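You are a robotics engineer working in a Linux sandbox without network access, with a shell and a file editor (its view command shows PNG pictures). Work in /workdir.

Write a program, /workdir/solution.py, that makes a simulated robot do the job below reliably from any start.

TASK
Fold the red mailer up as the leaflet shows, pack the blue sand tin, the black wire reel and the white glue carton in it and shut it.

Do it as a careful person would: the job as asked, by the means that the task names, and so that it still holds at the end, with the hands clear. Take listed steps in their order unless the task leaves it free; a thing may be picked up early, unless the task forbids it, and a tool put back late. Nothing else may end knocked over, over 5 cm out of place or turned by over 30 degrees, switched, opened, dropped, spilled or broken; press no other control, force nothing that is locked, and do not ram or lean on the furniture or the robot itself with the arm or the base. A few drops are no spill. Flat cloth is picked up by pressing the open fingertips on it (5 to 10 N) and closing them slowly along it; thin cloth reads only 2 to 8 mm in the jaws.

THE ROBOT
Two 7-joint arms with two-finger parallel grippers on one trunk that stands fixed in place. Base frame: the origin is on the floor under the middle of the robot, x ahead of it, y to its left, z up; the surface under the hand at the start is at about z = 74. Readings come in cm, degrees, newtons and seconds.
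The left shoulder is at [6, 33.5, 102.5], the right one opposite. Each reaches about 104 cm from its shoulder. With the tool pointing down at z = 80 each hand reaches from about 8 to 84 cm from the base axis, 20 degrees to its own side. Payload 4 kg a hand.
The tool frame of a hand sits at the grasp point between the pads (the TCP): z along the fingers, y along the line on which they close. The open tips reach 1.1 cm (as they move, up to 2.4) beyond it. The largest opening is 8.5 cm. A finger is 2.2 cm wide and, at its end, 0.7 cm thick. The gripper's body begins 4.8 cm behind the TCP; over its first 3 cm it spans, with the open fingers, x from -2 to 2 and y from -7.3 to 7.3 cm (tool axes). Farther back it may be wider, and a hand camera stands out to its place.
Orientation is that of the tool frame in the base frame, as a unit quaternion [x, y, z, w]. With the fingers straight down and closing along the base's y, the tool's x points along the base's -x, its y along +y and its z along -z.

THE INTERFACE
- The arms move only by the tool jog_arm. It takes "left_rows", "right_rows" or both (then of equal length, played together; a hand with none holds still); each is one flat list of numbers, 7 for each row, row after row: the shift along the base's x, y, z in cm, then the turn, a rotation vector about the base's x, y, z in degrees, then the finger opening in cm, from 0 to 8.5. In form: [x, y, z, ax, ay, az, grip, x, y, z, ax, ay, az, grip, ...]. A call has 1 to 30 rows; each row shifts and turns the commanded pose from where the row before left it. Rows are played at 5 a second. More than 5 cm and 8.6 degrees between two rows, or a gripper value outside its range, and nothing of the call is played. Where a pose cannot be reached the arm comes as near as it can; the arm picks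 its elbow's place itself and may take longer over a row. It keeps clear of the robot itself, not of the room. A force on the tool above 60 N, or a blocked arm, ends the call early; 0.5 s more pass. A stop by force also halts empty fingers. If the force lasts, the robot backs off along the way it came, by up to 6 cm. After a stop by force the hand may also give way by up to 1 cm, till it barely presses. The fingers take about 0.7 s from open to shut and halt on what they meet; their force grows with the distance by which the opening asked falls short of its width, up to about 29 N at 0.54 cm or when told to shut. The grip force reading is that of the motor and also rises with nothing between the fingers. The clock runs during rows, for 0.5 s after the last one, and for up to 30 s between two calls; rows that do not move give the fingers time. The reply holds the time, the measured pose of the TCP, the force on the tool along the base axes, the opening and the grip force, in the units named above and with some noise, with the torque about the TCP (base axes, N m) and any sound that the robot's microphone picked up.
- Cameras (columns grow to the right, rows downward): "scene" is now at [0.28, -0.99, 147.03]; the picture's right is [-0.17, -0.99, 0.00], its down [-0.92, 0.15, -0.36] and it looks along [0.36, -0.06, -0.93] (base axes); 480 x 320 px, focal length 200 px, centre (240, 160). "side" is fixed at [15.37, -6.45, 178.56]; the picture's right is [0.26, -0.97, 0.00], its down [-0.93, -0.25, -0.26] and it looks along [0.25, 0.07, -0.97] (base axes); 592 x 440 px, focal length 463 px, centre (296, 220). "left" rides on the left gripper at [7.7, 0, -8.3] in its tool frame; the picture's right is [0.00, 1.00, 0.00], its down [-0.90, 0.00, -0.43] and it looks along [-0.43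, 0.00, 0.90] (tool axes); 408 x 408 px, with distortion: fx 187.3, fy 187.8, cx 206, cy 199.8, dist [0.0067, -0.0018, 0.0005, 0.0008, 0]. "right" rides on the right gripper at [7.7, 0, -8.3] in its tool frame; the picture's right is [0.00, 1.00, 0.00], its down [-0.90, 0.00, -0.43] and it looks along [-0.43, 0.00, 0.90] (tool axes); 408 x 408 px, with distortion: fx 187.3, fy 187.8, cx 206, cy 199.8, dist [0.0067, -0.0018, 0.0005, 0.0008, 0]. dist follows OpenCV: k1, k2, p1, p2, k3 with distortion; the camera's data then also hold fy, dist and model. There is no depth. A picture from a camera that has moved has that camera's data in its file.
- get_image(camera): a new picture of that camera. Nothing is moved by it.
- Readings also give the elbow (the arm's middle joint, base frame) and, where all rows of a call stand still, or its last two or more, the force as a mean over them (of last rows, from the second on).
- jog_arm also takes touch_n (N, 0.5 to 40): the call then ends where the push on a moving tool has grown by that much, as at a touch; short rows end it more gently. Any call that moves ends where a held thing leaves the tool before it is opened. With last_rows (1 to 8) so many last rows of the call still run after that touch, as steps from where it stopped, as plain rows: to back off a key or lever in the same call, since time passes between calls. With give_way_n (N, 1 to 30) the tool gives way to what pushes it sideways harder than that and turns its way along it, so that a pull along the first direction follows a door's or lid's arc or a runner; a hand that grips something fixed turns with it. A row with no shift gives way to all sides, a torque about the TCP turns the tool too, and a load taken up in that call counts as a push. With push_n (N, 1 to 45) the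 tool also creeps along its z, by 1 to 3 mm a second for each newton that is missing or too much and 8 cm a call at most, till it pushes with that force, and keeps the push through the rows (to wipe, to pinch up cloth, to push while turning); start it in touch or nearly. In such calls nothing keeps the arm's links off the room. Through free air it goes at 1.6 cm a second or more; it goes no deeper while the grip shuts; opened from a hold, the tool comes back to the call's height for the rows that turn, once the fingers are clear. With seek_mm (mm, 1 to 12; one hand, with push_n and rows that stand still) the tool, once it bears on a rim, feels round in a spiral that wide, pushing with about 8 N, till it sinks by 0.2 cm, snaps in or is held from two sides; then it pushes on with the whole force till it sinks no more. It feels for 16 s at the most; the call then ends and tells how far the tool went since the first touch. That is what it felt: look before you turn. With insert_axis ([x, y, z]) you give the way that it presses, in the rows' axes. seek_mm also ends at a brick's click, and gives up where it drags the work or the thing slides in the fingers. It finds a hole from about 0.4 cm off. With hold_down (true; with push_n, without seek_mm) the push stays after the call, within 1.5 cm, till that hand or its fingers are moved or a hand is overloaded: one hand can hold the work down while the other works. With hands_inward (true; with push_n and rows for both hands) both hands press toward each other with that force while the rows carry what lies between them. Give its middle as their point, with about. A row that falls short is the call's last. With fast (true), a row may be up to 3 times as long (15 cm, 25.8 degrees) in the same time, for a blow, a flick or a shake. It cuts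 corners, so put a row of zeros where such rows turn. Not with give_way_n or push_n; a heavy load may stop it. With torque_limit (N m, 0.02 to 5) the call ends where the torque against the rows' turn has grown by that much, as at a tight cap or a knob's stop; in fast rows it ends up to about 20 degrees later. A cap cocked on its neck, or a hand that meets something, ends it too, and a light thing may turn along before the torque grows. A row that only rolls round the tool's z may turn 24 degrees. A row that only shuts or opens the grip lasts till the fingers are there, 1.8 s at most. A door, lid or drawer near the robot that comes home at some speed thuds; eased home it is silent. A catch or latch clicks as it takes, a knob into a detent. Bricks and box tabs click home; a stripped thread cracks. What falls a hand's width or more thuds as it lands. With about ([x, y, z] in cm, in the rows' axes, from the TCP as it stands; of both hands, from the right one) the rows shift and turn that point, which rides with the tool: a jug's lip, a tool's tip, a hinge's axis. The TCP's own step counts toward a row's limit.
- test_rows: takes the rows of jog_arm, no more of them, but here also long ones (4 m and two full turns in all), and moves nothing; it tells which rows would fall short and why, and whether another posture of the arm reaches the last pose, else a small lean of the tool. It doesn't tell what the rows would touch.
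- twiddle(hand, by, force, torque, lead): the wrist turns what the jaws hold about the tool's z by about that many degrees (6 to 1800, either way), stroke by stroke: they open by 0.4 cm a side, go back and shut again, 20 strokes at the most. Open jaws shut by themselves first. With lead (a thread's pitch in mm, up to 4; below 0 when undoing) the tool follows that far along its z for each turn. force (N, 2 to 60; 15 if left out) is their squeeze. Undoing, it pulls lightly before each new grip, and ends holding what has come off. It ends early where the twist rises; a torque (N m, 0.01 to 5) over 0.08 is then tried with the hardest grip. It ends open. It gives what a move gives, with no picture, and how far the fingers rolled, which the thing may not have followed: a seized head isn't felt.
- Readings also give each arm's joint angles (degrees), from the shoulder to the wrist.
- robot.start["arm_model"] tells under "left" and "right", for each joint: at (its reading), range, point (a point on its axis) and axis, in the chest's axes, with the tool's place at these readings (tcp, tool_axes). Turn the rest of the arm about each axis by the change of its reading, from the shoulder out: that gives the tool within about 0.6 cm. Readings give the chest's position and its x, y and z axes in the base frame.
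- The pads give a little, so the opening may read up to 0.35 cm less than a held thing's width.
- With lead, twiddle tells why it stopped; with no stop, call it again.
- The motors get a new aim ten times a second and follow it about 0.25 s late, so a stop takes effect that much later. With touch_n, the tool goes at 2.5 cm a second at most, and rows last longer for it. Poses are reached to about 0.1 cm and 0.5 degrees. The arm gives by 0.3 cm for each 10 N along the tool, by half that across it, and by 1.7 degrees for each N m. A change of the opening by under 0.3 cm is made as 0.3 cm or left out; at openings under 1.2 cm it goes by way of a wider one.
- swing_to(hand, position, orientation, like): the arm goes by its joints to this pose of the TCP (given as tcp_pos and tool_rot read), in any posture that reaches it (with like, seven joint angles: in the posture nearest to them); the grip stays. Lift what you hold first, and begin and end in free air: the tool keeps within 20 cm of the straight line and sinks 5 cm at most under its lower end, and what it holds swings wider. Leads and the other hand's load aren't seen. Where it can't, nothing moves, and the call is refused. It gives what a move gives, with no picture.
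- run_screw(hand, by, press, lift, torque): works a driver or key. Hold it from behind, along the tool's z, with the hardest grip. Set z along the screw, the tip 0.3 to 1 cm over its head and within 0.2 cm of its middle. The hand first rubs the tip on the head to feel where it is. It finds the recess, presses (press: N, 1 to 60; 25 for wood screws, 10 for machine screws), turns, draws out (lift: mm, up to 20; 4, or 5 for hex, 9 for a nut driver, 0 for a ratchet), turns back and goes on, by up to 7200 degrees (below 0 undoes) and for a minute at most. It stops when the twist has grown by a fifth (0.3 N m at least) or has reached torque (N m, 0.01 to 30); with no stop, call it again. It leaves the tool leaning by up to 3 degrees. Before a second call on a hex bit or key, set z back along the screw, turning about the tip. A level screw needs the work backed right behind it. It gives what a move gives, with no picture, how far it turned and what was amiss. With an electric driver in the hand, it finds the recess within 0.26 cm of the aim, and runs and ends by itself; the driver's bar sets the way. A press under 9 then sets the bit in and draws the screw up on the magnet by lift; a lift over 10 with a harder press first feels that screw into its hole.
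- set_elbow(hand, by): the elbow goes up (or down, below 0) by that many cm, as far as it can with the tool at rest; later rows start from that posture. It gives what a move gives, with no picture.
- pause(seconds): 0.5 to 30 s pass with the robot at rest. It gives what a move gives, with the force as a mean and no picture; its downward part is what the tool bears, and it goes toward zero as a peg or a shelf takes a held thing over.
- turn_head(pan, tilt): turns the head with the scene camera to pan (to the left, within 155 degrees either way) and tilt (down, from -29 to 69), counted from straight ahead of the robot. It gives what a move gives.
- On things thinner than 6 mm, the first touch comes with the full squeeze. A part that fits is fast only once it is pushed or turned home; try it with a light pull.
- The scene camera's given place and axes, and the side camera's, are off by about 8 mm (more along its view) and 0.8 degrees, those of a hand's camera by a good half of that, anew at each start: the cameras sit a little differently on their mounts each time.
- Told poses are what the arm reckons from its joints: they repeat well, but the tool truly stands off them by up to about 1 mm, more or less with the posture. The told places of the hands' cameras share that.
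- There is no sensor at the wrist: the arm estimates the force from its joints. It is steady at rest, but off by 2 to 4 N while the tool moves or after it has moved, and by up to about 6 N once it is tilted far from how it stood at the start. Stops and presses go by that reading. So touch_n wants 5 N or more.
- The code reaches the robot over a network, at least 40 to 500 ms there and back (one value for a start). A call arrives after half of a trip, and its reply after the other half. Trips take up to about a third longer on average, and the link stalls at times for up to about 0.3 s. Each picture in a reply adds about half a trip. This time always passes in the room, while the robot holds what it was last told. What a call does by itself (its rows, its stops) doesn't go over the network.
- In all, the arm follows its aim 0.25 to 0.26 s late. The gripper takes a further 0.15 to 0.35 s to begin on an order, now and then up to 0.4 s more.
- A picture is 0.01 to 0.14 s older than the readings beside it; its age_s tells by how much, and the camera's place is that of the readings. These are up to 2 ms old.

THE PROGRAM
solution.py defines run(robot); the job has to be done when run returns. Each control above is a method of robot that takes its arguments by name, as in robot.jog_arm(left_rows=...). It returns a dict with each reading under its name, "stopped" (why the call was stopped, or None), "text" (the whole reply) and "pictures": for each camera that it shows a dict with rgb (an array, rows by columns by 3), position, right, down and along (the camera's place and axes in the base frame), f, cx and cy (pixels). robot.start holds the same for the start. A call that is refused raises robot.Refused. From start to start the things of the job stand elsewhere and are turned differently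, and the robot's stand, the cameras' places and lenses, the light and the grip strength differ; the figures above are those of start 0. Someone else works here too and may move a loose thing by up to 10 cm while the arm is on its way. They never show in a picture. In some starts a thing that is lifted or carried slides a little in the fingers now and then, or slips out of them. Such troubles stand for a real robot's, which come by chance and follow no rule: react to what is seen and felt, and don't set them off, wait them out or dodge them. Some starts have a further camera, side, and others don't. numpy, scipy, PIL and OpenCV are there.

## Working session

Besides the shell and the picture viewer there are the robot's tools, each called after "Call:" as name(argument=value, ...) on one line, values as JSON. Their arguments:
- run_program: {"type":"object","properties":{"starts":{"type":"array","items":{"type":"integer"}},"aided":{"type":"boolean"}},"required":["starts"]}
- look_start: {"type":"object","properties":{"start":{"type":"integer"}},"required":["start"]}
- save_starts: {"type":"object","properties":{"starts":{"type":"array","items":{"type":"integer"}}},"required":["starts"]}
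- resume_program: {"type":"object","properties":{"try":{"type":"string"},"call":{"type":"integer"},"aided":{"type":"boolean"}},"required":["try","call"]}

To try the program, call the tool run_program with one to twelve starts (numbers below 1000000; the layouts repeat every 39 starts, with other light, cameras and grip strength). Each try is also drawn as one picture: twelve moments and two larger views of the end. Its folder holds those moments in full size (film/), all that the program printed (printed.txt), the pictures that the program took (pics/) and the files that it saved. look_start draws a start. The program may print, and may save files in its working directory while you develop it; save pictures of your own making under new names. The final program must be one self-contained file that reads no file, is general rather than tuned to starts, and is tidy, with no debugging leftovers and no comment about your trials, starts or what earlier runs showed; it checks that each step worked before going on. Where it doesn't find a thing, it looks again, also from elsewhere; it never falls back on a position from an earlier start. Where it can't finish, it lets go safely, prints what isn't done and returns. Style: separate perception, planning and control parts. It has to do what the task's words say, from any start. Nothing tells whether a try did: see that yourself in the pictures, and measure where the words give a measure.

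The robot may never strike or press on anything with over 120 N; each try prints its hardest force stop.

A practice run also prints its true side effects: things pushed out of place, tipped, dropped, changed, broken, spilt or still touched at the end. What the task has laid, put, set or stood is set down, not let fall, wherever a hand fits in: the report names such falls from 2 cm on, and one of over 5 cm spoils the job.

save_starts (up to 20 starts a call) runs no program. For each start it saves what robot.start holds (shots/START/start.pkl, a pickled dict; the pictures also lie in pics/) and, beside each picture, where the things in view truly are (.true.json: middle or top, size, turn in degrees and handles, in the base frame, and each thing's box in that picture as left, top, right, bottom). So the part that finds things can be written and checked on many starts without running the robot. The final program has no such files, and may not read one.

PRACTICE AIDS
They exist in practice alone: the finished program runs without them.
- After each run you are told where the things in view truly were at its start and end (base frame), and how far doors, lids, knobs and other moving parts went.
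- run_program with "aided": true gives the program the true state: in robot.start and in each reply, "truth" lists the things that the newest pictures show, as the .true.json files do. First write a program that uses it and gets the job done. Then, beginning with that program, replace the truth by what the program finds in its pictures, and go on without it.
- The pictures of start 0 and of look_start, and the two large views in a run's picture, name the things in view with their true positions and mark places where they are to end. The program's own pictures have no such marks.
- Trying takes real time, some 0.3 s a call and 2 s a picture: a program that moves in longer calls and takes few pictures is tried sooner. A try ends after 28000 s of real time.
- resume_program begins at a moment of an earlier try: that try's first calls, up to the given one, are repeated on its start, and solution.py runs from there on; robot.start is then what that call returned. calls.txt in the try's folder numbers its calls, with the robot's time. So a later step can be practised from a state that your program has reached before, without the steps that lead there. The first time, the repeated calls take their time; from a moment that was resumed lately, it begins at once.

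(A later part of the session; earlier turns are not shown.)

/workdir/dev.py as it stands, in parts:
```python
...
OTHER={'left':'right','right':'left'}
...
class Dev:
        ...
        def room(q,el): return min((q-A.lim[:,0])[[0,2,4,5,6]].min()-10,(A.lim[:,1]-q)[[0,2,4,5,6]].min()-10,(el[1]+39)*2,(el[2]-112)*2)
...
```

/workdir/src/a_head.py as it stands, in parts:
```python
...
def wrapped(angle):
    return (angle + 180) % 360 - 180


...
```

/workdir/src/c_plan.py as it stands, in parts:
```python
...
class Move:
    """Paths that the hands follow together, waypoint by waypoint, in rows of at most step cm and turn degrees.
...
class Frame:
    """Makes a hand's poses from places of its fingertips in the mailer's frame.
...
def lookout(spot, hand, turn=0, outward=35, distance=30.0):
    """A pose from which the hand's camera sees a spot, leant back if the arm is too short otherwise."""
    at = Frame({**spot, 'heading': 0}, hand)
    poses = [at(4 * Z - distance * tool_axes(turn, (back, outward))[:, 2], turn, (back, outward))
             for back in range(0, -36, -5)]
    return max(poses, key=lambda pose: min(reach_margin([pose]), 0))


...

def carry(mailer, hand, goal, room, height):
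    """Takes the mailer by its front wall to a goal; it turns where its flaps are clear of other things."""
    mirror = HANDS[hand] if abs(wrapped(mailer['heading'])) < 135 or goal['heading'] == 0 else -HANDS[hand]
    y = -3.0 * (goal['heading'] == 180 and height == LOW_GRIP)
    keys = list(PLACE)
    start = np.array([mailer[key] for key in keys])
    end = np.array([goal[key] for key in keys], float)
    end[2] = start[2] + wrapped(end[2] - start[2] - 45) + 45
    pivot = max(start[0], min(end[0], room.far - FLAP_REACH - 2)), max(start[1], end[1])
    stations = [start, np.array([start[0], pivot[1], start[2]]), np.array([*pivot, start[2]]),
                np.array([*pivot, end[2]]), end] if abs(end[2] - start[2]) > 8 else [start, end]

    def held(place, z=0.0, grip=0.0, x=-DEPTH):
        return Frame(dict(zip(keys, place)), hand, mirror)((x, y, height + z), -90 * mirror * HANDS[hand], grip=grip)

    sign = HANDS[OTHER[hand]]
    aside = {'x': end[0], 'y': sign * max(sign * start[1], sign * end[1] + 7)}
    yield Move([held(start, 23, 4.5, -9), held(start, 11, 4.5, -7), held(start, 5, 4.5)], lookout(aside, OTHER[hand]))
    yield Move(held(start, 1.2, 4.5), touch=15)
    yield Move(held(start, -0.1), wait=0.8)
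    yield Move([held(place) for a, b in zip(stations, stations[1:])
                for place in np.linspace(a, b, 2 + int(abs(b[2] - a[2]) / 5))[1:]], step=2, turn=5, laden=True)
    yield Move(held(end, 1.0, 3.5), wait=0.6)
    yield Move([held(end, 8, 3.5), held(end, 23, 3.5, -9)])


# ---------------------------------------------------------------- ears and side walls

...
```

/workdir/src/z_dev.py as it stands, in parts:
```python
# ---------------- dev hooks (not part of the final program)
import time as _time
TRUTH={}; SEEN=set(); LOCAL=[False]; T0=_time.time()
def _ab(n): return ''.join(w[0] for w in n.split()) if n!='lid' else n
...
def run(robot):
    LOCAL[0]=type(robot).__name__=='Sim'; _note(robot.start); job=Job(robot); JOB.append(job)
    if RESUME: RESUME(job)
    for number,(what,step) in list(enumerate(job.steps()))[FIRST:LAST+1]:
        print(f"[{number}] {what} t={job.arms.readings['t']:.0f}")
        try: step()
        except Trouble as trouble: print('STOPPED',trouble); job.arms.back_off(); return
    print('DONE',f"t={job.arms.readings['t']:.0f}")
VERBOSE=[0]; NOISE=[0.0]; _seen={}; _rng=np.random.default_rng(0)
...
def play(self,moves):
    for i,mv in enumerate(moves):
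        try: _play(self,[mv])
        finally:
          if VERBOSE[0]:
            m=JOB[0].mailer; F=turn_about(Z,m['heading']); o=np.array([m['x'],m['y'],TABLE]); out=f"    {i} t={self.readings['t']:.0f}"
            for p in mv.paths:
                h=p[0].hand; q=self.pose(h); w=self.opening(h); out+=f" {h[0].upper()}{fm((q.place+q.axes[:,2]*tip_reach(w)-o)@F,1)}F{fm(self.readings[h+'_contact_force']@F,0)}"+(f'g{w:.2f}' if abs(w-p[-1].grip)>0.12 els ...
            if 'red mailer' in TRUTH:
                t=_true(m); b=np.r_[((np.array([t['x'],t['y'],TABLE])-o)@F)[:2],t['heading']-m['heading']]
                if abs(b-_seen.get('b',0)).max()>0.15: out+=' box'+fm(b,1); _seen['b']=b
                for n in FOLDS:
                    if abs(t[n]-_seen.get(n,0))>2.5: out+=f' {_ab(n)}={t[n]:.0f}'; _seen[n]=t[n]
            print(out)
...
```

```bash
cd /workdir && python3 - <<'EOF'
p=open('/workdir/src/c_plan.py').read()
a=p.index('def carry('); b=p.index('# ---------------------------------------------------------------- ears and')
p=p[:a]+'''def carry(mailer, hand, goal, room, height):
    """Takes the mailer by its front wall to a goal; it turns where its flaps are clear of other things."""
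    start, end = (np.array([place[key] for key in PLACE], float) for place in (mailer, goal))
    end[2] = start[2] + wrapped(end[2] - start[2] - 45) + 45
    x, y = max(start[0], min(end[0], room.far - FLAP_REACH - 2)), max(start[1], end[1])
    stations = np.array([start, (start[0], y, start[2]), (x, y, start[2]), (x, y, end[2]), end])
    if abs(end[2] - start[2]) < 45:
        stations = stations[[0, 1, 4]]
    turn = min((-90, 90), key=lambda turn: abs(wrapped((start[2] + end[2]) / 2 + turn + 30 * HANDS[hand])))

    def held(place, lift=0.0, grip=0.0, x=-DEPTH):
        return Frame(dict(zip(PLACE, place)), hand, 1)((x, 0, height + lift), turn, grip=grip)

    sign = HANDS[OTHER[hand]]
    aside = {'x': end[0], 'y': sign * max(sign * start[1], sign * end[1] + 7)}
    yield Move([held(start, 23, 4.5, -9), held(start, 11, 4.5, -7), held(start, 5, 4.5)], lookout(aside, OTHER[hand]))
    yield Move(held(start, 1.2, 4.5), touch=15)
    yield Move(held(start, -0.1), wait=0.8)
    yield Move([held(place) for a, b in zip(stations, stations[1:])
                for place in np.linspace(a, b, 2 + int(abs(b[2] - a[2]) / 5))[1:]], step=2, turn=5, laden=True)
    yield Move(held(end, 1.0, 3.5), wait=0.6)
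    yield Move([held(end, 8, 3.5), held(end, 23, 3.5, -9)])


'''+p[b:]
open('/workdir/src/c_plan.py','w').write(p)
z=open('/workdir/src/z_dev.py').read()
z=z.replace("import time as _time\n","""import time as _time, builtins as _b
_LOG=[None]
def print(*a,loud=False):
    if LOCAL[0]: return _b.print(*a)
    if _LOG[0] is None: _LOG[0]=open('log.txt','w')
    _b.print(*a,file=_LOG[0],flush=True)
    if loud or str(a[0]).startswith(('STOP','DONE','Back')): _b.print(*a)
""")
z=z.replace("if VERBOSE[0]:","if VERBOSE[0] or not LOCAL[0]:")
z=z.replace("    if RESUME: RESUME(job)\n","    if RESUME: RESUME(job)\n")
z=z.replace("""        print(f"[{number}] {what} t={job.arms.readings['t']:.0f}")""","""        print(f"[{number}] {what} t={job.arms.readings['t']:.0f}")
        if not LOCAL[0]: __import__('pickle').dump((job.mailer,job.room and tuple(job.room)),open(f'state{number}.pkl','wb'))""")
open('/workdir/src/z_dev.py','w').write(z)
EOF
export OMP_NUM_THREADS=1; mkdir -p /tmp/lo; for s in 8 34 22 13; do echo $s; done | xargs -P2 -I{} sh -c 'python3 loc.py {} 0 13 > /tmp/lo/{}.txt 2>&1'; for s in 8 34 22 13; do echo "== $s"; grep -v "touch: .* prong~[a-z ]*$\|heard\|ear$" /tmp/lo/$s.txt | cut -c1-130 | grep -v "^\[" | tr '\n' '|' | sed 's/ q=1.00//g; s/  */ /g'; echo; done
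```

```text
== 8
 t=2 touch: right inner wall~board| t=5 touch: right inner wall~board| t=8 touch: right inner wall~board| room 20.0 66.0 -10.0 65.0| t=9 touch: right inner wall~board| elbow right t=9 [ 12 -35 144] [ -9 8 -24 126 -46 50 18]| t=11 touch: right inner wall~board| elbow left t=11 [ 8 19 142] [-107 -19 -172 124 -4 38 -61]| t=13 touch: right inner wall~board WARN: left joint3 limit| t=14 touch: right inner wall~board WARN: left joint3 limit| elbow right t=14 [ 34 -20 131] [ 26 48 2 126 -93 42 69]| t=15 touch: right inner wall~board WARN: left joint3 limit| t=17 touch: right inner wall~board WARN: left joint3 limit| t=19 touch: right inner wall~board| elbow left t=20 [ 7 10 138] [ -97 -32 -168 131 29 15 -102]| t=21 touch: right inner wall~board WARN: left joint3 limit| elbow left t=21 [ 15 15 139] [-122 -29 177 125 4 26 -64]| t=23 touch: right inner wall~board WARN: left joint3 limit| elbow left t=23 [ 15 15 140] [-122 -28 178 125 2 27 -62]| t=25 touch: right inner wall~board WARN: left joint3 limit| elbow left t=25 [ 11 20 142] [-120 -20 177 129 2 32 -65]| t=26 touch: right inner wall~board WARN: left joint3 limit| elbow left t=26 [ 8 28 144] [-129 -6 174 130 1 43 -58]| t=27 touch: right inner wall~board WARN: left joint3 limit| elbow left t=28 [ 0 35 144] [-147 9 -164 132 -18 53 -7]| t=29 touch: right inner wall~board| see2 t=29 (30.9,4.7,0) fw=24| t=32 touch: right inner wall~board| t=33 touch: right inner wall~board| t=40 touch: right inner wall~board| t=44 touch: right inner wall~board| t=47 touch: right inner wall~board| t=49 touch: right inner wall~board| t=50 touch: right inner wall~board| see2 t=50 (30.9,4.7,0) fw=96 lfe=-47 rfe=-47| t=52 touch: right inner wall~board| elbow left t=52 [ 8 31 144] [-169 -3 -138 115 -31 84 41]| t=53 touch: right inner wall~board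 WARN: left joint1 limit| elbow left t=53 [ 11 32 144] [ 169 -6 -153 111 -30 87 46]| t=57 touch: right inner wall~board| t=59 touch: right inner wall~board| t=60 touch: right inner wall~board| t=63 touch: right inner wall~board| elbow left t=68 [ 14 37 144] [ 145 -12 -174 104 -27 89 47]| t=69 WARN: left joint3 limit| elbow left t=70 [ 13 36 144] [140 -10 177 106 -27 86 44]| t=71 WARN: left joint3 limit| see2 t=71 (35.9,14.3,0) fw=89| t=74 WARN: left joint3 limit| t=80 WARN: left joint3 limit| elbow left t=87 [ 37 37 131] [ 169 -47 -180 116 -59 41 65]| t=89 touch: leaflet~tuck flap WARN: left joint3 limit, left joint1 limit| t=91 touch: leaflet~tuck flap| see2 t=97 (35.9,14.3,0) fw=88 bw=28| elbow left t=97 [ 13 35 144] [ 148 -9 -177 108 -29 86 43]| t=98 WARN: left joint3 limit| elbow left t=98 [ 13 36 144] [141 -10 175 112 -27 79 67]| t=103 WARN: left joint3 limit| t=108 touch: left prong~left lid wing, right driver~right lid wing| t=111 touch: left prong~left lid wing, left knuckle~left lid wing| elbow left t=111 [ 35 49 128] [148 -52 180 103 -55 68 150]| t=112 WARN: left joint3 limit| elbow left t=112 [ 34 52 127] [142 -54 180 96 -50 72 148]| t=114 WARN: left joint3 limit| elbow left t=114 [ 30 52 131] [139 -47 179 99 -44 73 141]| t=115 WARN: left joint3 limit| elbow left t=116 [ 19 43 141] [137 -22 177 108 -26 76 112]| t=117 WARN: left joint3 limit| elbow left t=117 [ 17 41 142] [137 -19 176 108 -26 78 95]| t=118 WARN: left joint3 limit| elbow left t=119 [ 15 39 143] [137 -15 174 108 -26 80 77]| t=120 WARN: left joint3 limit| elbow left t=120 [ 14 38 144] [138 -12 173 108 -27 82 59]| t=121 WARN: left joint3 limit| see2 t=121 (35.7,14.3,2) bw=47| t=126 WARN: left joint3 limit| elbow left t=129 [ 28 48 135] [143 -39 180 124 -56 64 118]| t=130 touch: left prong~left lid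 wing WARN: left joint3 limit| elbow left t=131 [ 27 48 136] [ 140 -38 -179 130 -55 62 99]| t=132 WARN: left joint3 limit| elbow left t=132 [ 27 47 136] [ 142 -37 -179 135 -58 56 88]| t=133 WARN: left joint3 limit| elbow left t=134 [ 28 39 138] [ 160 -32 -179 139 -74 39 87]| t=135 WARN: left joint3 limit, left joint1 limit| elbow left t=135 [ 26 31 139] [-180 -29 180 132 -53 25 46]| t=137 WARN: left joint3 limit, left joint1 limit| t=143 WARN: left joint3 limit, left joint1 limit| t=147 WARN: left joint3 limit, left joint1 limit| elbow left t=147 [ 30 28 137] [-173 -35 -180 132 -55 18 45]| t=148 WARN: left joint3 limit| elbow left t=149 [ 26 29 139] [-174 -30 180 127 -37 25 26]| t=150 WARN: left joint3 limit, left joint1 limit| elbow left t=150 [ 27 36 139] [ 168 -30 -180 139 -78 32 83]| t=152 WARN: left joint3 limit| elbow left t=152 [ 27 47 136] [ 142 -37 -179 135 -58 56 88]| t=153 WARN: left joint3 limit| elbow left t=154 [ 27 48 136] [ 139 -38 -180 130 -55 62 99]| t=155 WARN: left joint3 limit| elbow left t=155 [ 28 48 135] [143 -39 180 124 -56 64 118]| t=157 WARN: left joint3 limit| elbow left t=157 [ 30 47 134] [146 -41 180 118 -57 65 147]| t=158 WARN: left joint3 limit| elbow left t=158 [ 28 47 135] [144 -39 179 112 -51 66 137]| t=159 WARN: left joint3 limit| elbow left t=160 [ 27 47 136] [142 -37 179 106 -44 67 121]| t=161 WARN: left joint3 limit| elbow left t=161 [ 17 40 143] [138 -18 177 111 -24 72 89]| t=163 WARN: left joint3 limit| t=165 WARN: left joint3 limit| see2 t=165 (34.8,14.4,5) fw=83 bw=98 lbe=-49 rbe=-49| t=167 WARN: left joint3 limit| elbow left t=167 [ 6 31 145] [162 1 166 114 -18 76 53]| t=169 WARN: left joint1 limit| elbow left t=169 [ 3 31 144] [178 4 163 115 -11 71 52]| t=170 WARN: left joint1 limit| elbow left t=170 [ 3 32 144] [-166 3 156 115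 -1 68 47]| elbow left t=175 [ 21 22 140] [-149 -27 175 133 6 20 44]| t=176 WARN: left joint3 limit| t=177 WARN: left joint3 limit| t=178 WARN: left joint3 limit| elbow left t=179 [ 24 21 138] [-152 -31 178 125 2 24 53]| t=180 WARN: left joint3 limit| elbow left t=180 [ 25 20 138] [-151 -33 179 121 1 26 45]| t=182 WARN: left joint3 limit| elbow left t=182 [ 25 20 138] [-150 -34 180 119 1 28 30]| t=183 WARN: left joint3 limit| elbow left t=183 [ 26 19 137] [-149 -35 179 116 1 29 14]| t=185 WARN: left joint3 limit| elbow left t=185 [ 26 19 137] [-149 -36 179 114 1 31 -1]| t=186 WARN: left joint3 limit| elbow left t=187 [ 27 19 136] [-149 -37 179 111 1 32 -15]| t=188 WARN: left joint3 limit| elbow left t=188 [ 27 19 136] [-150 -38 179 108 1 34 -29]| t=189 WARN: left joint3 limit| elbow left t=190 [ 28 19 135] [-151 -39 179 106 1 35 -43]| t=191 WARN: left joint3 limit| elbow left t=191 [ 29 19 135] [-152 -39 179 104 1 36 -56]| t=192 WARN: left joint3 limit| elbow left t=193 [ 29 20 135] [-154 -40 179 103 1 37 -69]| t=194 WARN: left joint3 limit| elbow left t=194 [ 30 20 135] [-156 -40 179 102 1 37 -82]| t=196 WARN: left joint3 limit| elbow left t=196 [ 30 21 135] [-157 -40 179 102 1 37 -95]| t=197 WARN: left joint3 limit| elbow left t=197 [ 31 22 135] [-159 -40 179 103 1 37 -107]| t=199 WARN: left joint3 limit| t=200 WARN: left joint3 limit| t=201 WARN: left joint3 limit| t=203 WARN: left joint3 limit| elbow left t=203 [ 29 25 137] [-164 -35 177 63 2 82 -108]| t=205 WARN: left joint3 limit, left joint1 limit| elbow left t=205 [ 23 29 141] [-174 -24 175 80 -5 69 -77]| t=206 WARN: left joint3 limit, left joint1 limit| elbow left t=206 [ 20 33 142] [172 -19 173 90 -17 65 -38]| t=208 WARN: left joint3 limit| see2 t=208 (49.0,14.3,180) fw=88 bw=85| elbow left t=209 [ 22 40 141] [151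 -24 175 87 -30 86 31]| t=210 WARN: left joint3 limit| elbow left t=210 [ 22 38 141] [157 -23 176 88 -29 79 4]| t=211 WARN: left joint3 limit| elbow left t=212 [ 23 36 141] [163 -24 176 87 -26 74 -24]| t=213 WARN: left joint3 limit, left joint1 limit| elbow left t=213 [ 25 35 140] [169 -26 176 82 -21 73 -54]| t=214 WARN: left joint3 limit, left joint1 limit| t=215 WARN: left joint3 limit, left joint1 limit| elbow left t=216 [ 28 32 138] [178 -32 177 88 -19 62 -81]| t=217 WARN: left joint3 limit, left joint1 limit| elbow left t=217 [ 33 30 135] [-178 -39 178 96 -24 46 -76]| t=220 WARN: left joint3 limit, left joint1 limit| t=221 WARN: left joint3 limit, left joint1 limit| t=232 touch: right prong~left back ear, right driver~left lid wing| t=260 WARN: left joint3 limit, left joint1 limit| elbow left t=260 [ 35 29 133] [-177 -43 179 97 -26 42 -74]| t=261 WARN: left joint3 limit, left joint1 limit| elbow left t=262 [ 29 31 137] [179 -34 178 93 -21 55 -79]| t=263 WARN: left joint3 limit, left joint1 limit| t=266 WARN: left joint3 limit, left joint1 limit| see2 t=266 (49.1,14.6,180) bw=91 lfe=84 lbe=86| elbow left t=275 [ 23 40 140] [153 -26 176 87 -26 83 15]| t=276 WARN: left joint3 limit| elbow left t=277 [ 26 40 139] [157 -31 177 86 -22 81 -8]| t=278 WARN: left joint3 limit| elbow left t=278 [ 30 40 136] [159 -37 178 84 -19 81 -31]| t=279 WARN: left joint3 limit| elbow left t=280 [ 35 41 132] [160 -45 178 79 -17 83 -53]| t=281 WARN: left joint3 limit| t=283 WARN: left joint3 limit| t=289 touch: left prong~right back ear, left driver~right lid wing WARN: left joint3 limit, left joint1 limit| t=293 WARN: left joint3 limit, left joint1 limit| t=295 WARN: left joint3 limit, left joint1 limit| elbow left t=295 [ 39 38 128] [168 -53 179 89 -23 67 -59]| t=297 WARN: left joint3 limit|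 t=298 WARN: left joint3 limit| t=301 WARN: left joint3 limit| t=308 touch: left prong~right front ear, left knuckle~right front ear WARN: left joint3 limit| t=311 touch: left knuckle~right front ear WARN: left joint3 limit| t=312 WARN: left joint3 limit| elbow left t=313 [ 35 37 133] [169 -44 179 107 -42 42 -44]| t=314 WARN: left joint3 limit| elbow left t=314 [ 35 38 132] [166 -45 180 104 -40 45 -44]| t=316 WARN: left joint3 limit| elbow left t=316 [ 35 40 132] [163 -44 179 104 -37 47 -44]| t=317 WARN: left joint3 limit| elbow left t=317 [ 32 41 135] [158 -40 179 105 -33 51 -44]| t=319 WARN: left joint3 limit| t=321 WARN: left joint3 limit| see2 t=327 (49.2,14.3,180) rfe=83 rbe=86| elbow left t=337 [ 25 47 137] [140 -35 178 106 -35 79 37]| t=338 WARN: left joint3 limit| t=339 WARN: left joint3 limit| t=342 touch: left prong~right lid wing WARN: left joint3 limit| elbow left t=342 [ 31 46 134] [148 -42 179 111 -47 71 36]| t=344 WARN: left joint3 limit| elbow left t=344 [ 30 48 134] [144 -41 180 113 -44 71 38]| t=345 WARN: left joint3 limit| t=347 WARN: left joint3 limit| t=349 WARN: left joint3 limit| t=350 WARN: left joint3 limit| t=355 WARN: left joint3 limit| elbow left t=359 [ 35 41 131] [161 -47 179 103 -50 60 57]| t=360 WARN: left joint3 limit| elbow left t=361 [ 33 38 134] [167 -41 179 105 -44 53 46]| t=362 WARN: left joint3 limit, left joint1 limit| t=364 WARN: left joint3 limit, left joint1 limit| t=368 WARN: left joint3 limit, left joint1 limit| elbow left t=368 [ 33 33 135] [176 -39 179 108 -32 39 30]| t=369 WARN: left joint3 limit, left joint1 limit| elbow left t=370 [ 33 33 135] [177 -39 179 108 -30 38 27]| t=371 WARN: left joint3 limit, left joint1 limit| elbow left t=371 [ 33 32 135] [179 -39 179 108 -27 36 23]| t=373 WARN: left joint3 limit, left joint1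 limit| elbow left t=373 [ 33 31 135] [-179 -39 179 108 -23 35 18]| t=374 WARN: left joint3 limit, left joint1 limit| elbow left t=374 [ 33 30 135] [-178 -40 179 108 -18 34 12]| t=376 WARN: left joint3 limit, left joint1 limit| elbow left t=376 [ 33 29 135] [-175 -40 179 107 -12 33 5]| t=378 WARN: left joint3 limit| elbow left t=379 [ 33 27 135] [-171 -40 179 106 1 34 -10]| t=380 WARN: left joint3 limit, left joint1 limit| elbow left t=380 [ 33 28 135] [-173 -40 179 106 -2 34 -6]| t=382 WARN: left joint3 limit, left joint1 limit| t=383 WARN: left joint3 limit, left joint1 limit| t=384 WARN: left joint3 limit, left joint1 limit| t=385 WARN: left joint3 limit| t=388 WARN: left joint3 limit| t=389 WARN: left joint3 limit| elbow left t=389 [ 27 28 139] [-172 -30 178 103 2 47 -11]| t=391 WARN: left joint3 limit, left joint1 limit| elbow left t=394 [ 25 38 140] [159 -28 177 93 -19 67 17]| t=397 WARN: left joint3 limit| see2 t=397 (49.2,13.8,180) rfe=89 rbe=89 row=89 rwt=92 riw=88| elbow left t=398 [ 22 40 141] [152 -24 175 87 -30 86 31]| t=399 WARN: left joint3 limit| elbow left t=399 [ 22 38 141] [157 -23 176 88 -29 79 4]| t=400 WARN: left joint3 limit| elbow left t=401 [ 23 36 141] [163 -24 176 86 -26 74 -25]| t=402 WARN: left joint3 limit, left joint1 limit| elbow left t=402 [ 25 35 140] [170 -27 176 82 -21 72 -55]| t=404 WARN: left joint3 limit, left joint1 limit| elbow left t=404 [ 28 33 138] [176 -31 177 75 -17 75 -84]| t=405 WARN: left joint3 limit, left joint1 limit| elbow left t=405 [ 30 31 137] [180 -34 178 92 -20 55 -80]| t=406 WARN: left joint3 limit, left joint1 limit| elbow left t=407 [ 33 30 135] [-178 -40 178 95 -24 47 -77]| t=409 WARN: left joint3 limit, left joint1 limit| t=411 WARN: left joint3 limit, left joint1 limit| elbow right t=412 [ 22 -31 141] [ 9 23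 1 110 -55 57 15]| elbow left t=421 [ 35 29 132] [-176 -45 179 97 -27 40 -74]| t=422 WARN: left joint3 limit, left joint1 limit| elbow left t=422 [ 35 30 133] [-177 -44 179 97 -29 42 -72]| t=424 WARN: left joint3 limit, left joint1 limit| elbow left t=425 [ 34 30 133] [-178 -43 179 97 -31 44 -70]| t=427 touch: right prong~left inner wall WARN: left joint3 limit, left joint1 limit| elbow left t=458 [ 35 29 132] [-175 -45 179 97 -27 41 -74]| t=459 WARN: left joint3 limit, left joint1 limit| elbow left t=460 [ 35 29 133] [-176 -43 179 96 -26 42 -75]| t=461 WARN: left joint3 limit, left joint1 limit| elbow left t=461 [ 29 31 137] [180 -34 178 92 -21 55 -80]| t=462 WARN: left joint3 limit, left joint1 limit| t=465 WARN: left joint3 limit, left joint1 limit| see2 t=465 (49.2,14.2,180) lfe=89 lbe=89 low=89 lwt=92 liw=88| see2 t=492 (49.2,14.2,180) | see2 t=518 (49.2,14.2,180) | see2 t=545 (49.2,14.2,180) | elbow left t=554 [ 23 41 140] [149 -26 176 88 -31 86 20]| t=555 WARN: left joint3 limit| elbow left t=555 [ 24 43 139] [146 -30 177 91 -32 86 4]| t=557 WARN: left joint3 limit| t=559 WARN: left joint3 limit| t=560 WARN: left joint3 limit| t=562 WARN: left joint3 limit| elbow left t=562 [ 35 49 129] [ 148 -52 -180 111 -58 92 -15]| t=567 WARN: left joint3 limit| elbow left t=568 [ 41 49 119] [ 153 -66 -180 93 -57 103 -113]| t=569 WARN: left joint3 limit| elbow left t=569 [ 42 49 118] [ 153 -69 -180 93 -58 103 -127]| t=571 WARN: left joint3 limit| elbow left t=571 [ 41 49 120] [ 153 -65 -180 94 -57 102 -107]| t=572 WARN: left joint3 limit| t=574 WARN: left joint3 limit| t=575 WARN: left joint3 limit| elbow left t=575 [ 38 52 123] [146 -62 180 90 -51 104 -82]| t=577 WARN: left joint3 limit| t=579 WARN: left joint3 limit| t=585 WARN: left joint3 limit| see2 t=585 (49.2,14.0,180) tf=54|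 elbow left t=595 [ 24 43 139] [145 -30 177 95 -32 84 14]| t=596 WARN: left joint3 limit| elbow left t=596 [ 26 47 137] [140 -35 178 100 -34 82 3]| t=597 WARN: left joint3 limit| elbow left t=598 [ 29 52 132] [136 -45 179 102 -37 82 -6]| t=599 WARN: left joint3 limit| t=600 WARN: left joint3 limit| t=604 WARN: left joint3 limit| t=610 WARN: left joint3 limit| t=612 WARN: left joint3 limit| t=614 WARN: left joint3 limit| elbow left t=614 [ 38 49 125] [ 150 -58 -180 107 -56 78 -13]| t=617 WARN: left joint3 limit| elbow left t=617 [ 36 53 124] [ 143 -59 -180 102 -49 82 -15]| t=618 WARN: left joint3 limit| elbow left t=618 [ 34 55 125] [139 -57 180 95 -43 86 -15]| t=620 WARN: left joint3 limit| t=627 WARN: left joint3 limit| see2 t=627 (49.2,13.6,180) rlw=88| elbow left t=627 [ 22 39 141] [152 -24 175 87 -30 85 30]| t=628 WARN: left joint3 limit| elbow left t=628 [ 22 38 141] [157 -23 176 88 -29 79 3]| t=630 WARN: left joint3 limit| elbow left t=630 [ 23 36 141] [164 -24 176 86 -26 75 -25]| t=631 WARN: left joint3 limit, left joint1 limit| elbow left t=632 [ 25 34 140] [170 -26 176 81 -21 74 -55]| t=633 WARN: left joint3 limit, left joint1 limit| elbow left t=633 [ 28 33 139] [176 -31 177 73 -17 77 -85]| t=634 WARN: left joint3 limit, left joint1 limit| elbow left t=635 [ 29 31 138] [180 -33 177 91 -20 57 -81]| t=636 WARN: left joint3 limit, left joint1 limit| elbow left t=636 [ 32 30 135] [-177 -38 178 95 -23 48 -78]| t=638 WARN: left joint3 limit, left joint1 limit| t=640 WARN: left joint3 limit, left joint1 limit| t=663 WARN: left joint3 limit, left joint1 limit| elbow left t=663 [ 34 29 134] [-176 -42 179 96 -25 43 -76]| t=665 WARN: left joint3 limit, left joint1 limit| elbow left t=665 [ 29 31 138] [-180 -33 178 91 -20 57 -81]| t=666 WARN: left joint3 limit, left joint1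 limit| elbow left t=666 [ 28 33 139] [176 -31 177 73 -17 77 -85]| t=669 WARN: left joint3 limit, left joint1 limit| see2 t=669 (49.2,13.9,180) llw=88| elbow left t=672 [ 27 33 139] [175 -30 175 72 -15 86 49]| t=673 WARN: left joint3 limit, left joint1 limit| elbow left t=673 [ 28 29 138] [-174 -33 176 65 -7 86 59]| t=676 WARN: left joint3 limit, left joint1 limit| elbow left t=676 [ 31 23 135] [-163 -40 178 87 2 53 70]| t=678 WARN: left joint3 limit| t=680 WARN: left joint3 limit| elbow left t=680 [ 34 22 132] [-162 -45 179 89 1 46 70]| t=681 WARN: left joint3 limit| elbow left t=682 [ 34 23 133] [-163 -44 179 90 1 46 67]| t=683 WARN: left joint3 limit| elbow left t=683 [ 33 23 133] [-164 -44 179 91 1 45 54]| t=684 WARN: left joint3 limit| elbow left t=685 [ 33 24 133] [-166 -43 179 93 1 44 41]| t=686 WARN: left joint3 limit| elbow left t=686 [ 33 25 134] [-166 -42 179 96 1 43 27]| t=688 WARN: left joint3 limit| elbow left t=688 [ 32 25 135] [-167 -40 179 99 1 41 14]| t=689 WARN: left joint3 limit| elbow left t=689 [ 31 25 135] [-167 -39 179 102 1 39 0]| t=691 WARN: left joint3 limit| t=692 WARN: left joint3 limit| t=694 WARN: left joint3 limit| elbow left t=694 [ 19 30 142] [-174 -19 175 87 2 74 -11]| t=696 WARN: left joint3 limit, left joint1 limit| elbow left t=696 [ 19 35 142] [163 -19 174 89 -19 77 16]| t=697 WARN: left joint3 limit| see2 t=697 (49.0,14.3,270) | t=701 WARN: left joint3 limit| elbow left t=702 [ 19 35 142] [165 -18 174 89 -19 77 14]| t=703 WARN: left joint3 limit, left joint1 limit| elbow left t=703 [ 20 29 142] [-170 -20 174 84 4 76 -17]| t=704 WARN: left joint3 limit| elbow left t=705 [ 24 19 138] [-148 -33 177 69 22 92 -38]| t=706 WARN: left joint3 limit| t=707 WARN: left joint3 limit| t=713 WARN: left joint3 limit| elbow left t=713 [ 26 24 139]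 [-160 -31 177 94 4 56 -25]| t=714 WARN: left joint3 limit, left joint1 limit| elbow left t=715 [ 26 27 139] [-167 -30 177 100 -7 49 -11]| t=716 WARN: left joint3 limit, left joint1 limit| elbow left t=716 [ 27 29 139] [-174 -30 177 104 -19 46 4]| t=717 WARN: left joint3 limit, left joint1 limit| elbow left t=718 [ 28 30 138] [-178 -31 178 106 -27 45 16]| t=719 WARN: left joint3 limit, left joint1 limit| elbow left t=719 [ 29 31 138] [180 -33 178 107 -33 44 23]| t=721 WARN: left joint3 limit, left joint1 limit| elbow left t=721 [ 30 32 137] [178 -34 178 108 -36 44 27]| t=722 WARN: left joint3 limit, left joint1 limit| elbow left t=722 [ 30 32 137] [179 -34 179 108 -35 43 27]| t=724 WARN: left joint3 limit, left joint1 limit| elbow left t=724 [ 30 31 137] [180 -34 179 108 -33 42 25]| t=725 WARN: left joint3 limit, left joint1 limit| t=728 WARN: left joint3 limit, left joint1 limit| t=734 WARN: left joint3 limit, left joint1 limit| elbow left t=734 [ 33 32 135] [177 -39 179 109 -37 38 33]| t=736 WARN: left joint3 limit, left joint1 limit| elbow left t=736 [ 31 32 136] [177 -37 179 109 -35 41 30]| t=737 WARN: left joint3 limit, left joint1 limit| elbow left t=737 [ 30 32 137] [177 -34 179 108 -33 43 27]| t=739 WARN: left joint3 limit, left joint1 limit| elbow left t=739 [ 27 32 139] [177 -30 178 106 -29 49 22]| t=741 WARN: left joint3 limit, left joint1 limit| elbow left t=741 [ 23 36 141] [163 -25 176 99 -29 67 28]| t=742 WARN: left joint3 limit| see2 t=742 (49.0,14.1,270) lid=77 tf=100| t=746 WARN: left joint3 limit| elbow left t=747 [ 19 35 142] [165 -18 174 89 -19 77 14]| t=748 WARN: left joint3 limit, left joint1 limit| elbow left t=748 [ 20 29 142] [-170 -20 174 84 4 76 -17]| t=750 WARN: left joint3 limit| elbow left t=750 [ 25 19 138] [-147 -33 177 69 21 92 -38]| t=751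 WARN: left joint3 limit| t=752 WARN: left joint3 limit| t=758 WARN: left joint3 limit| elbow left t=758 [ 26 24 139] [-160 -31 177 94 4 56 -25]| t=759 WARN: left joint3 limit, left joint1 limit| elbow left t=760 [ 26 27 139] [-167 -30 177 99 -7 49 -11]| t=761 WARN: left joint3 limit, left joint1 limit| elbow left t=761 [ 27 29 139] [-173 -30 177 104 -19 46 4]| t=762 WARN: left joint3 limit, left joint1 limit| elbow left t=763 [ 28 30 138] [-177 -31 178 106 -28 45 16]| t=764 WARN: left joint3 limit, left joint1 limit| elbow left t=764 [ 29 31 138] [-180 -33 178 107 -33 44 23]| t=766 WARN: left joint3 limit, left joint1 limit| elbow left t=766 [ 29 32 137] [179 -34 178 108 -35 44 26]| t=767 WARN: left joint3 limit, left joint1 limit| elbow left t=767 [ 30 32 137] [179 -35 178 108 -36 43 27]| t=769 WARN: left joint3 limit, left joint1 limit| elbow left t=769 [ 30 31 137] [180 -34 179 108 -33 42 25]| t=770 WARN: left joint3 limit, left joint1 limit| t=773 WARN: left joint3 limit, left joint1 limit| t=775 WARN: left joint3 limit, left joint1 limit STOP stopped in row 7 (left: the force on the tool passed its limit)|Backing off: stopped in row 7 (left: the force on the tool passed its limit)| elbow left t=775 [ 29 32 137] [177 -34 179 108 -31 43 25]| t=777 WARN: left joint3 limit, left joint1 limit| elbow left t=777 [ 29 32 137] [177 -34 179 108 -31 43 25]| t=778 WARN: left joint3 limit, left joint1 limit| elbow left t=779 [ 27 33 139] [175 -30 178 106 -28 48 23]| t=780 WARN: left joint3 limit, left joint1 limit| t=782 WARN: left joint3 limit, left joint1 limit| elbow left t=783 [ 20 33 142] [171 -20 175 94 -22 69 12]| t=784 WARN: left joint3 limit| see2 t=784 (49.1,14.7,271) lid=77 tf=100| t=788 WARN: left joint3 limit| elbow left t=788 [ 19 35 142] [165 -19 174 89 -19 77 14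]| t=790 WARN: left joint3 limit, left joint1 limit| elbow left t=790 [ 20 29 142] [-170 -20 174 84 4 76 -17]| t=791 WARN: left joint3 limit| elbow left t=792 [ 25 19 138] [-148 -34 177 69 21 92 -38]| t=793 WARN: left joint3 limit| t=794 WARN: left joint3 limit| t=799 WARN: left joint3 limit| elbow left t=800 [ 26 23 138] [-158 -32 177 92 7 59 -29]| t=801 WARN: left joint3 limit| elbow left t=801 [ 26 26 139] [-165 -30 177 98 -3 51 -16]| t=802 WARN: left joint3 limit, left joint1 limit| elbow left t=803 [ 26 28 139] [-172 -30 177 103 -16 46 0]| t=804 WARN: left joint3 limit, left joint1 limit| elbow left t=804 [ 27 30 139] [-177 -31 178 106 -25 45 12]| t=805 WARN: left joint3 limit, left joint1 limit| elbow left t=806 [ 29 31 138] [180 -32 178 107 -33 44 22]| t=807 WARN: left joint3 limit, left joint1 limit| elbow left t=808 [ 30 32 137] [178 -34 178 108 -36 44 27]| t=809 WARN: left joint3 limit, left joint1 limit| elbow left t=809 [ 30 32 137] [178 -34 179 108 -35 43 27]| t=811 WARN: left joint3 limit, left joint1 limit| elbow left t=811 [ 30 32 137] [179 -34 179 108 -33 42 24]| t=812 WARN: left joint3 limit, left joint1 limit| t=815 WARN: left joint3 limit, left joint1 limit| t=817 WARN: left joint3 limit, left joint1 limit STOP stopped in row 7 (left: the force on the tool passed its limit)|Backing off: stopped in row 7 (left: the force on the tool passed its limit)| elbow left t=817 [ 29 33 138] [176 -34 179 108 -32 43 26]| t=818 WARN: left joint3 limit, left joint1 limit| elbow left t=819 [ 29 33 138] [176 -34 179 108 -32 43 26]| t=820 WARN: left joint3 limit, left joint1 limit| elbow left t=820 [ 27 33 139] [174 -30 178 107 -29 48 23]| t=822 WARN: left joint3 limit, left joint1 limit| t=824 WARN: left joint3 limit, left joint1 limit| elbow left t=824 [ 20 34 142] [170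 -19 175 95 -22 69 12]| t=826 WARN: left joint3 limit| see2 t=826 (49.2,15.2,273) lid=77 tf=100|STOPPED it did not work in 3 tries|real 76 sim 826 fmax 61|
< truncated lines 3-8 >
... right joint4 limit, right joint5 limit, right joint3 limit| t=456 WARN: right joint4 limit, right joint5 limit, right joint3 limit| t=460 WARN: right joint4 limit| t=462 WARN: right joint4 limit| t=463 WARN: right joint4 limit| elbow right t=463 [ 32 -7 123] [ 48 60 -178 -44 171 86 -45]| t=465 WARN: right joint4 limit, right joint jump, right joint5 limit, right joint3 limit, right joint6 limit| t=466 WARN: right joint4 limit, right joint5 limit, right joint3 limit| elbow right t=466 [ 33 -16 130] [ 36 50 -177 -40 172 101 -34]| t=468 WARN: right joint4 limit, right joint3 limit| elbow right t=468 [ 25 -25 139] [ 28 30 -176 -74 157 73 -19]| t=469 WARN: right joint4 limit, right joint3 limit| see2 t=469 (49.1,15.8,180) | t=470 WARN: right joint4 limit, right joint3 limit| elbow right t=471 [ 14 -31 144] [ 29 11 -172 -92 165 72 -18]| t=472 WARN: right joint4 limit, right joint5 limit, right joint3 limit| t=475 WARN: right joint4 limit, right joint5 limit, right joint3 limit| elbow right t=475 [ 15 -32 144] [ 18 13 -172 -133 168 34 88]| t=476 WARN: right joint4 limit, right joint3 limit| elbow right t=477 [ 22 -31 142] [ 13 22 -177 -137 163 21 93]| t=478 WARN: right joint4 limit, right joint3 limit| elbow right t=478 [ 24 -31 141] [ 11 25 -180 -138 162 16 95]| t=480 WARN: right joint4 limit, right joint3 limit| t=481 WARN: right joint4 limit, right joint3 limit| t=483 WARN: right joint4 limit, right joint3 limit| t=488 WARN: right joint4 limit, right joint3 limit| t=492 WARN: right joint4 limit| t=494 WARN: right joint4 limit| t=495 WARN: right joint4 limit| t=497 WARN: right joint4 limit| t=499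 WARN: right joint4 limit| see2 t=499 (49.1,15.8,180) | t=503 WARN: right joint4 limit| t=505 WARN: right joint4 limit| t=507 WARN: right joint4 limit| elbow left t=510 [ 28 49 135] [-35 40 2 93 -42 92 -15]| elbow left t=519 [ 40 49 122] [-25 63 2 94 -59 102 -95]| elbow left t=521 [ 41 50 119] [ -25 67 2 92 -59 104 -117]| elbow left t=526 [ 39 49 124] [-25 60 1 96 -58 100 -80]| t=531 WARN: right joint4 limit| t=533 WARN: right joint4 limit| t=536 WARN: right joint4 limit| see2 t=536 (49.1,15.6,180) tf=54| t=540 WARN: right joint4 limit| t=542 WARN: right joint4 limit| t=544 WARN: right joint4 limit| t=567 WARN: right joint4 limit| t=569 WARN: right joint4 limit| t=572 WARN: right joint4 limit| see2 t=572 (49.1,15.2,180) rlw=88| t=583 WARN: right joint4 limit| elbow right t=584 [ 41 -36 126] [ -2 56 178 -127 90 69 4]| t=585 WARN: right joint4 limit, right joint3 limit| t=588 WARN: right joint4 limit, right joint3 limit| t=595 WARN: right joint4 limit, right joint3 limit| t=597 WARN: right joint4 limit, right joint3 limit| t=598 WARN: right joint4 limit, right joint3 limit| elbow right t=598 [ 40 -24 126] [ 18 57 179 -114 75 67 -9]| t=599 WARN: right joint4 limit, right joint3 limit| elbow right t=600 [ 40 -25 126] [ 16 57 179 -115 77 67 -9]| t=601 WARN: right joint4 limit, right joint3 limit| elbow right t=601 [ 40 -27 126] [ 13 56 179 -117 79 68 -7]| t=602 WARN: right joint4 limit, right joint3 limit| elbow right t=603 [ 41 -28 126] [ 11 56 179 -118 81 68 -6]| t=604 WARN: right joint4 limit, right joint3 limit| elbow right t=604 [ 41 -30 126] [ 8 56 179 -118 84 69 -6]| t=606 WARN: right joint4 limit, right joint3 limit| elbow right t=606 [ 39 -34 128] [ 1 52 179 -117 96 67 -7]| t=607 WARN: right joint4 limit, right joint3 limit| elbow right t=607 [ 34 -33 134] [ 4 41 -179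 -111 108 60 -10]| t=609 WARN: right joint4 limit, right joint3 limit| t=614 WARN: right joint4 limit, right joint3 limit| elbow right t=614 [ 23 -30 141] [ 16 25 -176 -98 133 58 -7]| t=615 WARN: right joint4 limit, right joint3 limit| elbow right t=616 [ 22 -29 141] [ 19 23 -176 -95 137 60 -4]| t=617 WARN: right joint4 limit, right joint3 limit| see2 t=617 (49.1,15.6,180) llw=88| t=621 WARN: right joint4 limit, right joint3 limit| elbow right t=634 [ 20 -31 142] [ 14 20 -175 -93 140 67 7]| t=635 WARN: right joint4 limit, right joint3 limit| elbow right t=635 [ 21 -30 142] [ 19 21 -175 -92 140 64 2]| t=636 WARN: right joint4 limit, right joint3 limit| see2 t=636 (49.1,15.8,270) | t=637 WARN: right joint4 limit, right joint3 limit| elbow right t=638 [ 23 -28 141] [ 22 24 -176 -95 139 56 4]| t=639 WARN: right joint4 limit, right joint3 limit| elbow right t=639 [ 26 -28 139] [ 20 30 -177 -101 138 48 11]| t=640 WARN: right joint4 limit, right joint3 limit| elbow right t=641 [ 34 -27 134] [ 16 42 -179 -108 105 45 47]| t=642 WARN: right joint4 limit, right joint3 limit| elbow right t=642 [ 39 -24 127] [ 18 55 180 -107 86 51 67]| t=643 WARN: right joint4 limit, right joint3 limit| elbow right t=667 [ 39 -21 125] [ 22 57 180 -104 82 50 67]| t=668 WARN: right joint4 limit, right joint3 limit| elbow right t=668 [ 38 -23 128] [ 20 53 -180 -106 88 48 63]| t=671 WARN: right joint4 limit, right joint3 limit| t=672 WARN: right joint4 limit| see2 t=672 (49.0,15.5,270) lid=49 tf=54| t=674 WARN: right joint4 limit| elbow right t=674 [ 26 -28 139] [ 20 29 -177 -102 137 48 12]| t=676 WARN: right joint4 limit, right joint3 limit| elbow right t=676 [ 34 -27 134] [ 16 42 -179 -108 105 45 47]| t=677 WARN: right joint4 limit, right joint3 limit| elbow right t=678 [ 39 -25 127] [ 17 55 180 -107 86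 51 67]| t=679 WARN: right joint4 limit, right joint3 limit| elbow left t=681 [ 24 20 138] [ 37 32 2 71 19 91 -37]| elbow right t=703 [ 39 -21 125] [ 22 57 180 -104 82 50 67]| t=704 WARN: right joint4 limit, right joint3 limit| elbow right t=705 [ 38 -24 128] [ 19 52 -180 -106 88 48 63]| t=707 WARN: right joint4 limit, right joint3 limit| t=709 WARN: right joint4 limit| see2 t=709 (49.0,15.3,270) lid=51 tf=53| t=710 WARN: right joint4 limit| elbow right t=711 [ 26 -28 139] [ 20 29 -177 -102 137 48 12]| t=712 WARN: right joint4 limit, right joint3 limit| elbow right t=712 [ 34 -27 134] [ 16 42 -179 -108 105 46 47]| t=713 WARN: right joint4 limit, right joint3 limit| elbow right t=714 [ 39 -25 127] [ 17 55 180 -107 87 51 67]| t=715 WARN: right joint4 limit, right joint3 limit| elbow left t=717 [ 24 20 138] [ 37 32 2 71 18 91 -37]| elbow right t=739 [ 39 -21 125] [ 22 57 180 -104 82 50 67]| t=741 WARN: right joint4 limit, right joint3 limit| elbow right t=741 [ 38 -24 128] [ 19 52 -180 -107 88 48 63]| t=743 WARN: right joint4 limit, right joint3 limit| t=745 WARN: right joint4 limit| see2 t=745 (49.0,15.1,270) lid=51 tf=53|STOPPED it did not work in 3 tries|real 62 sim 745 fmax 37|
```

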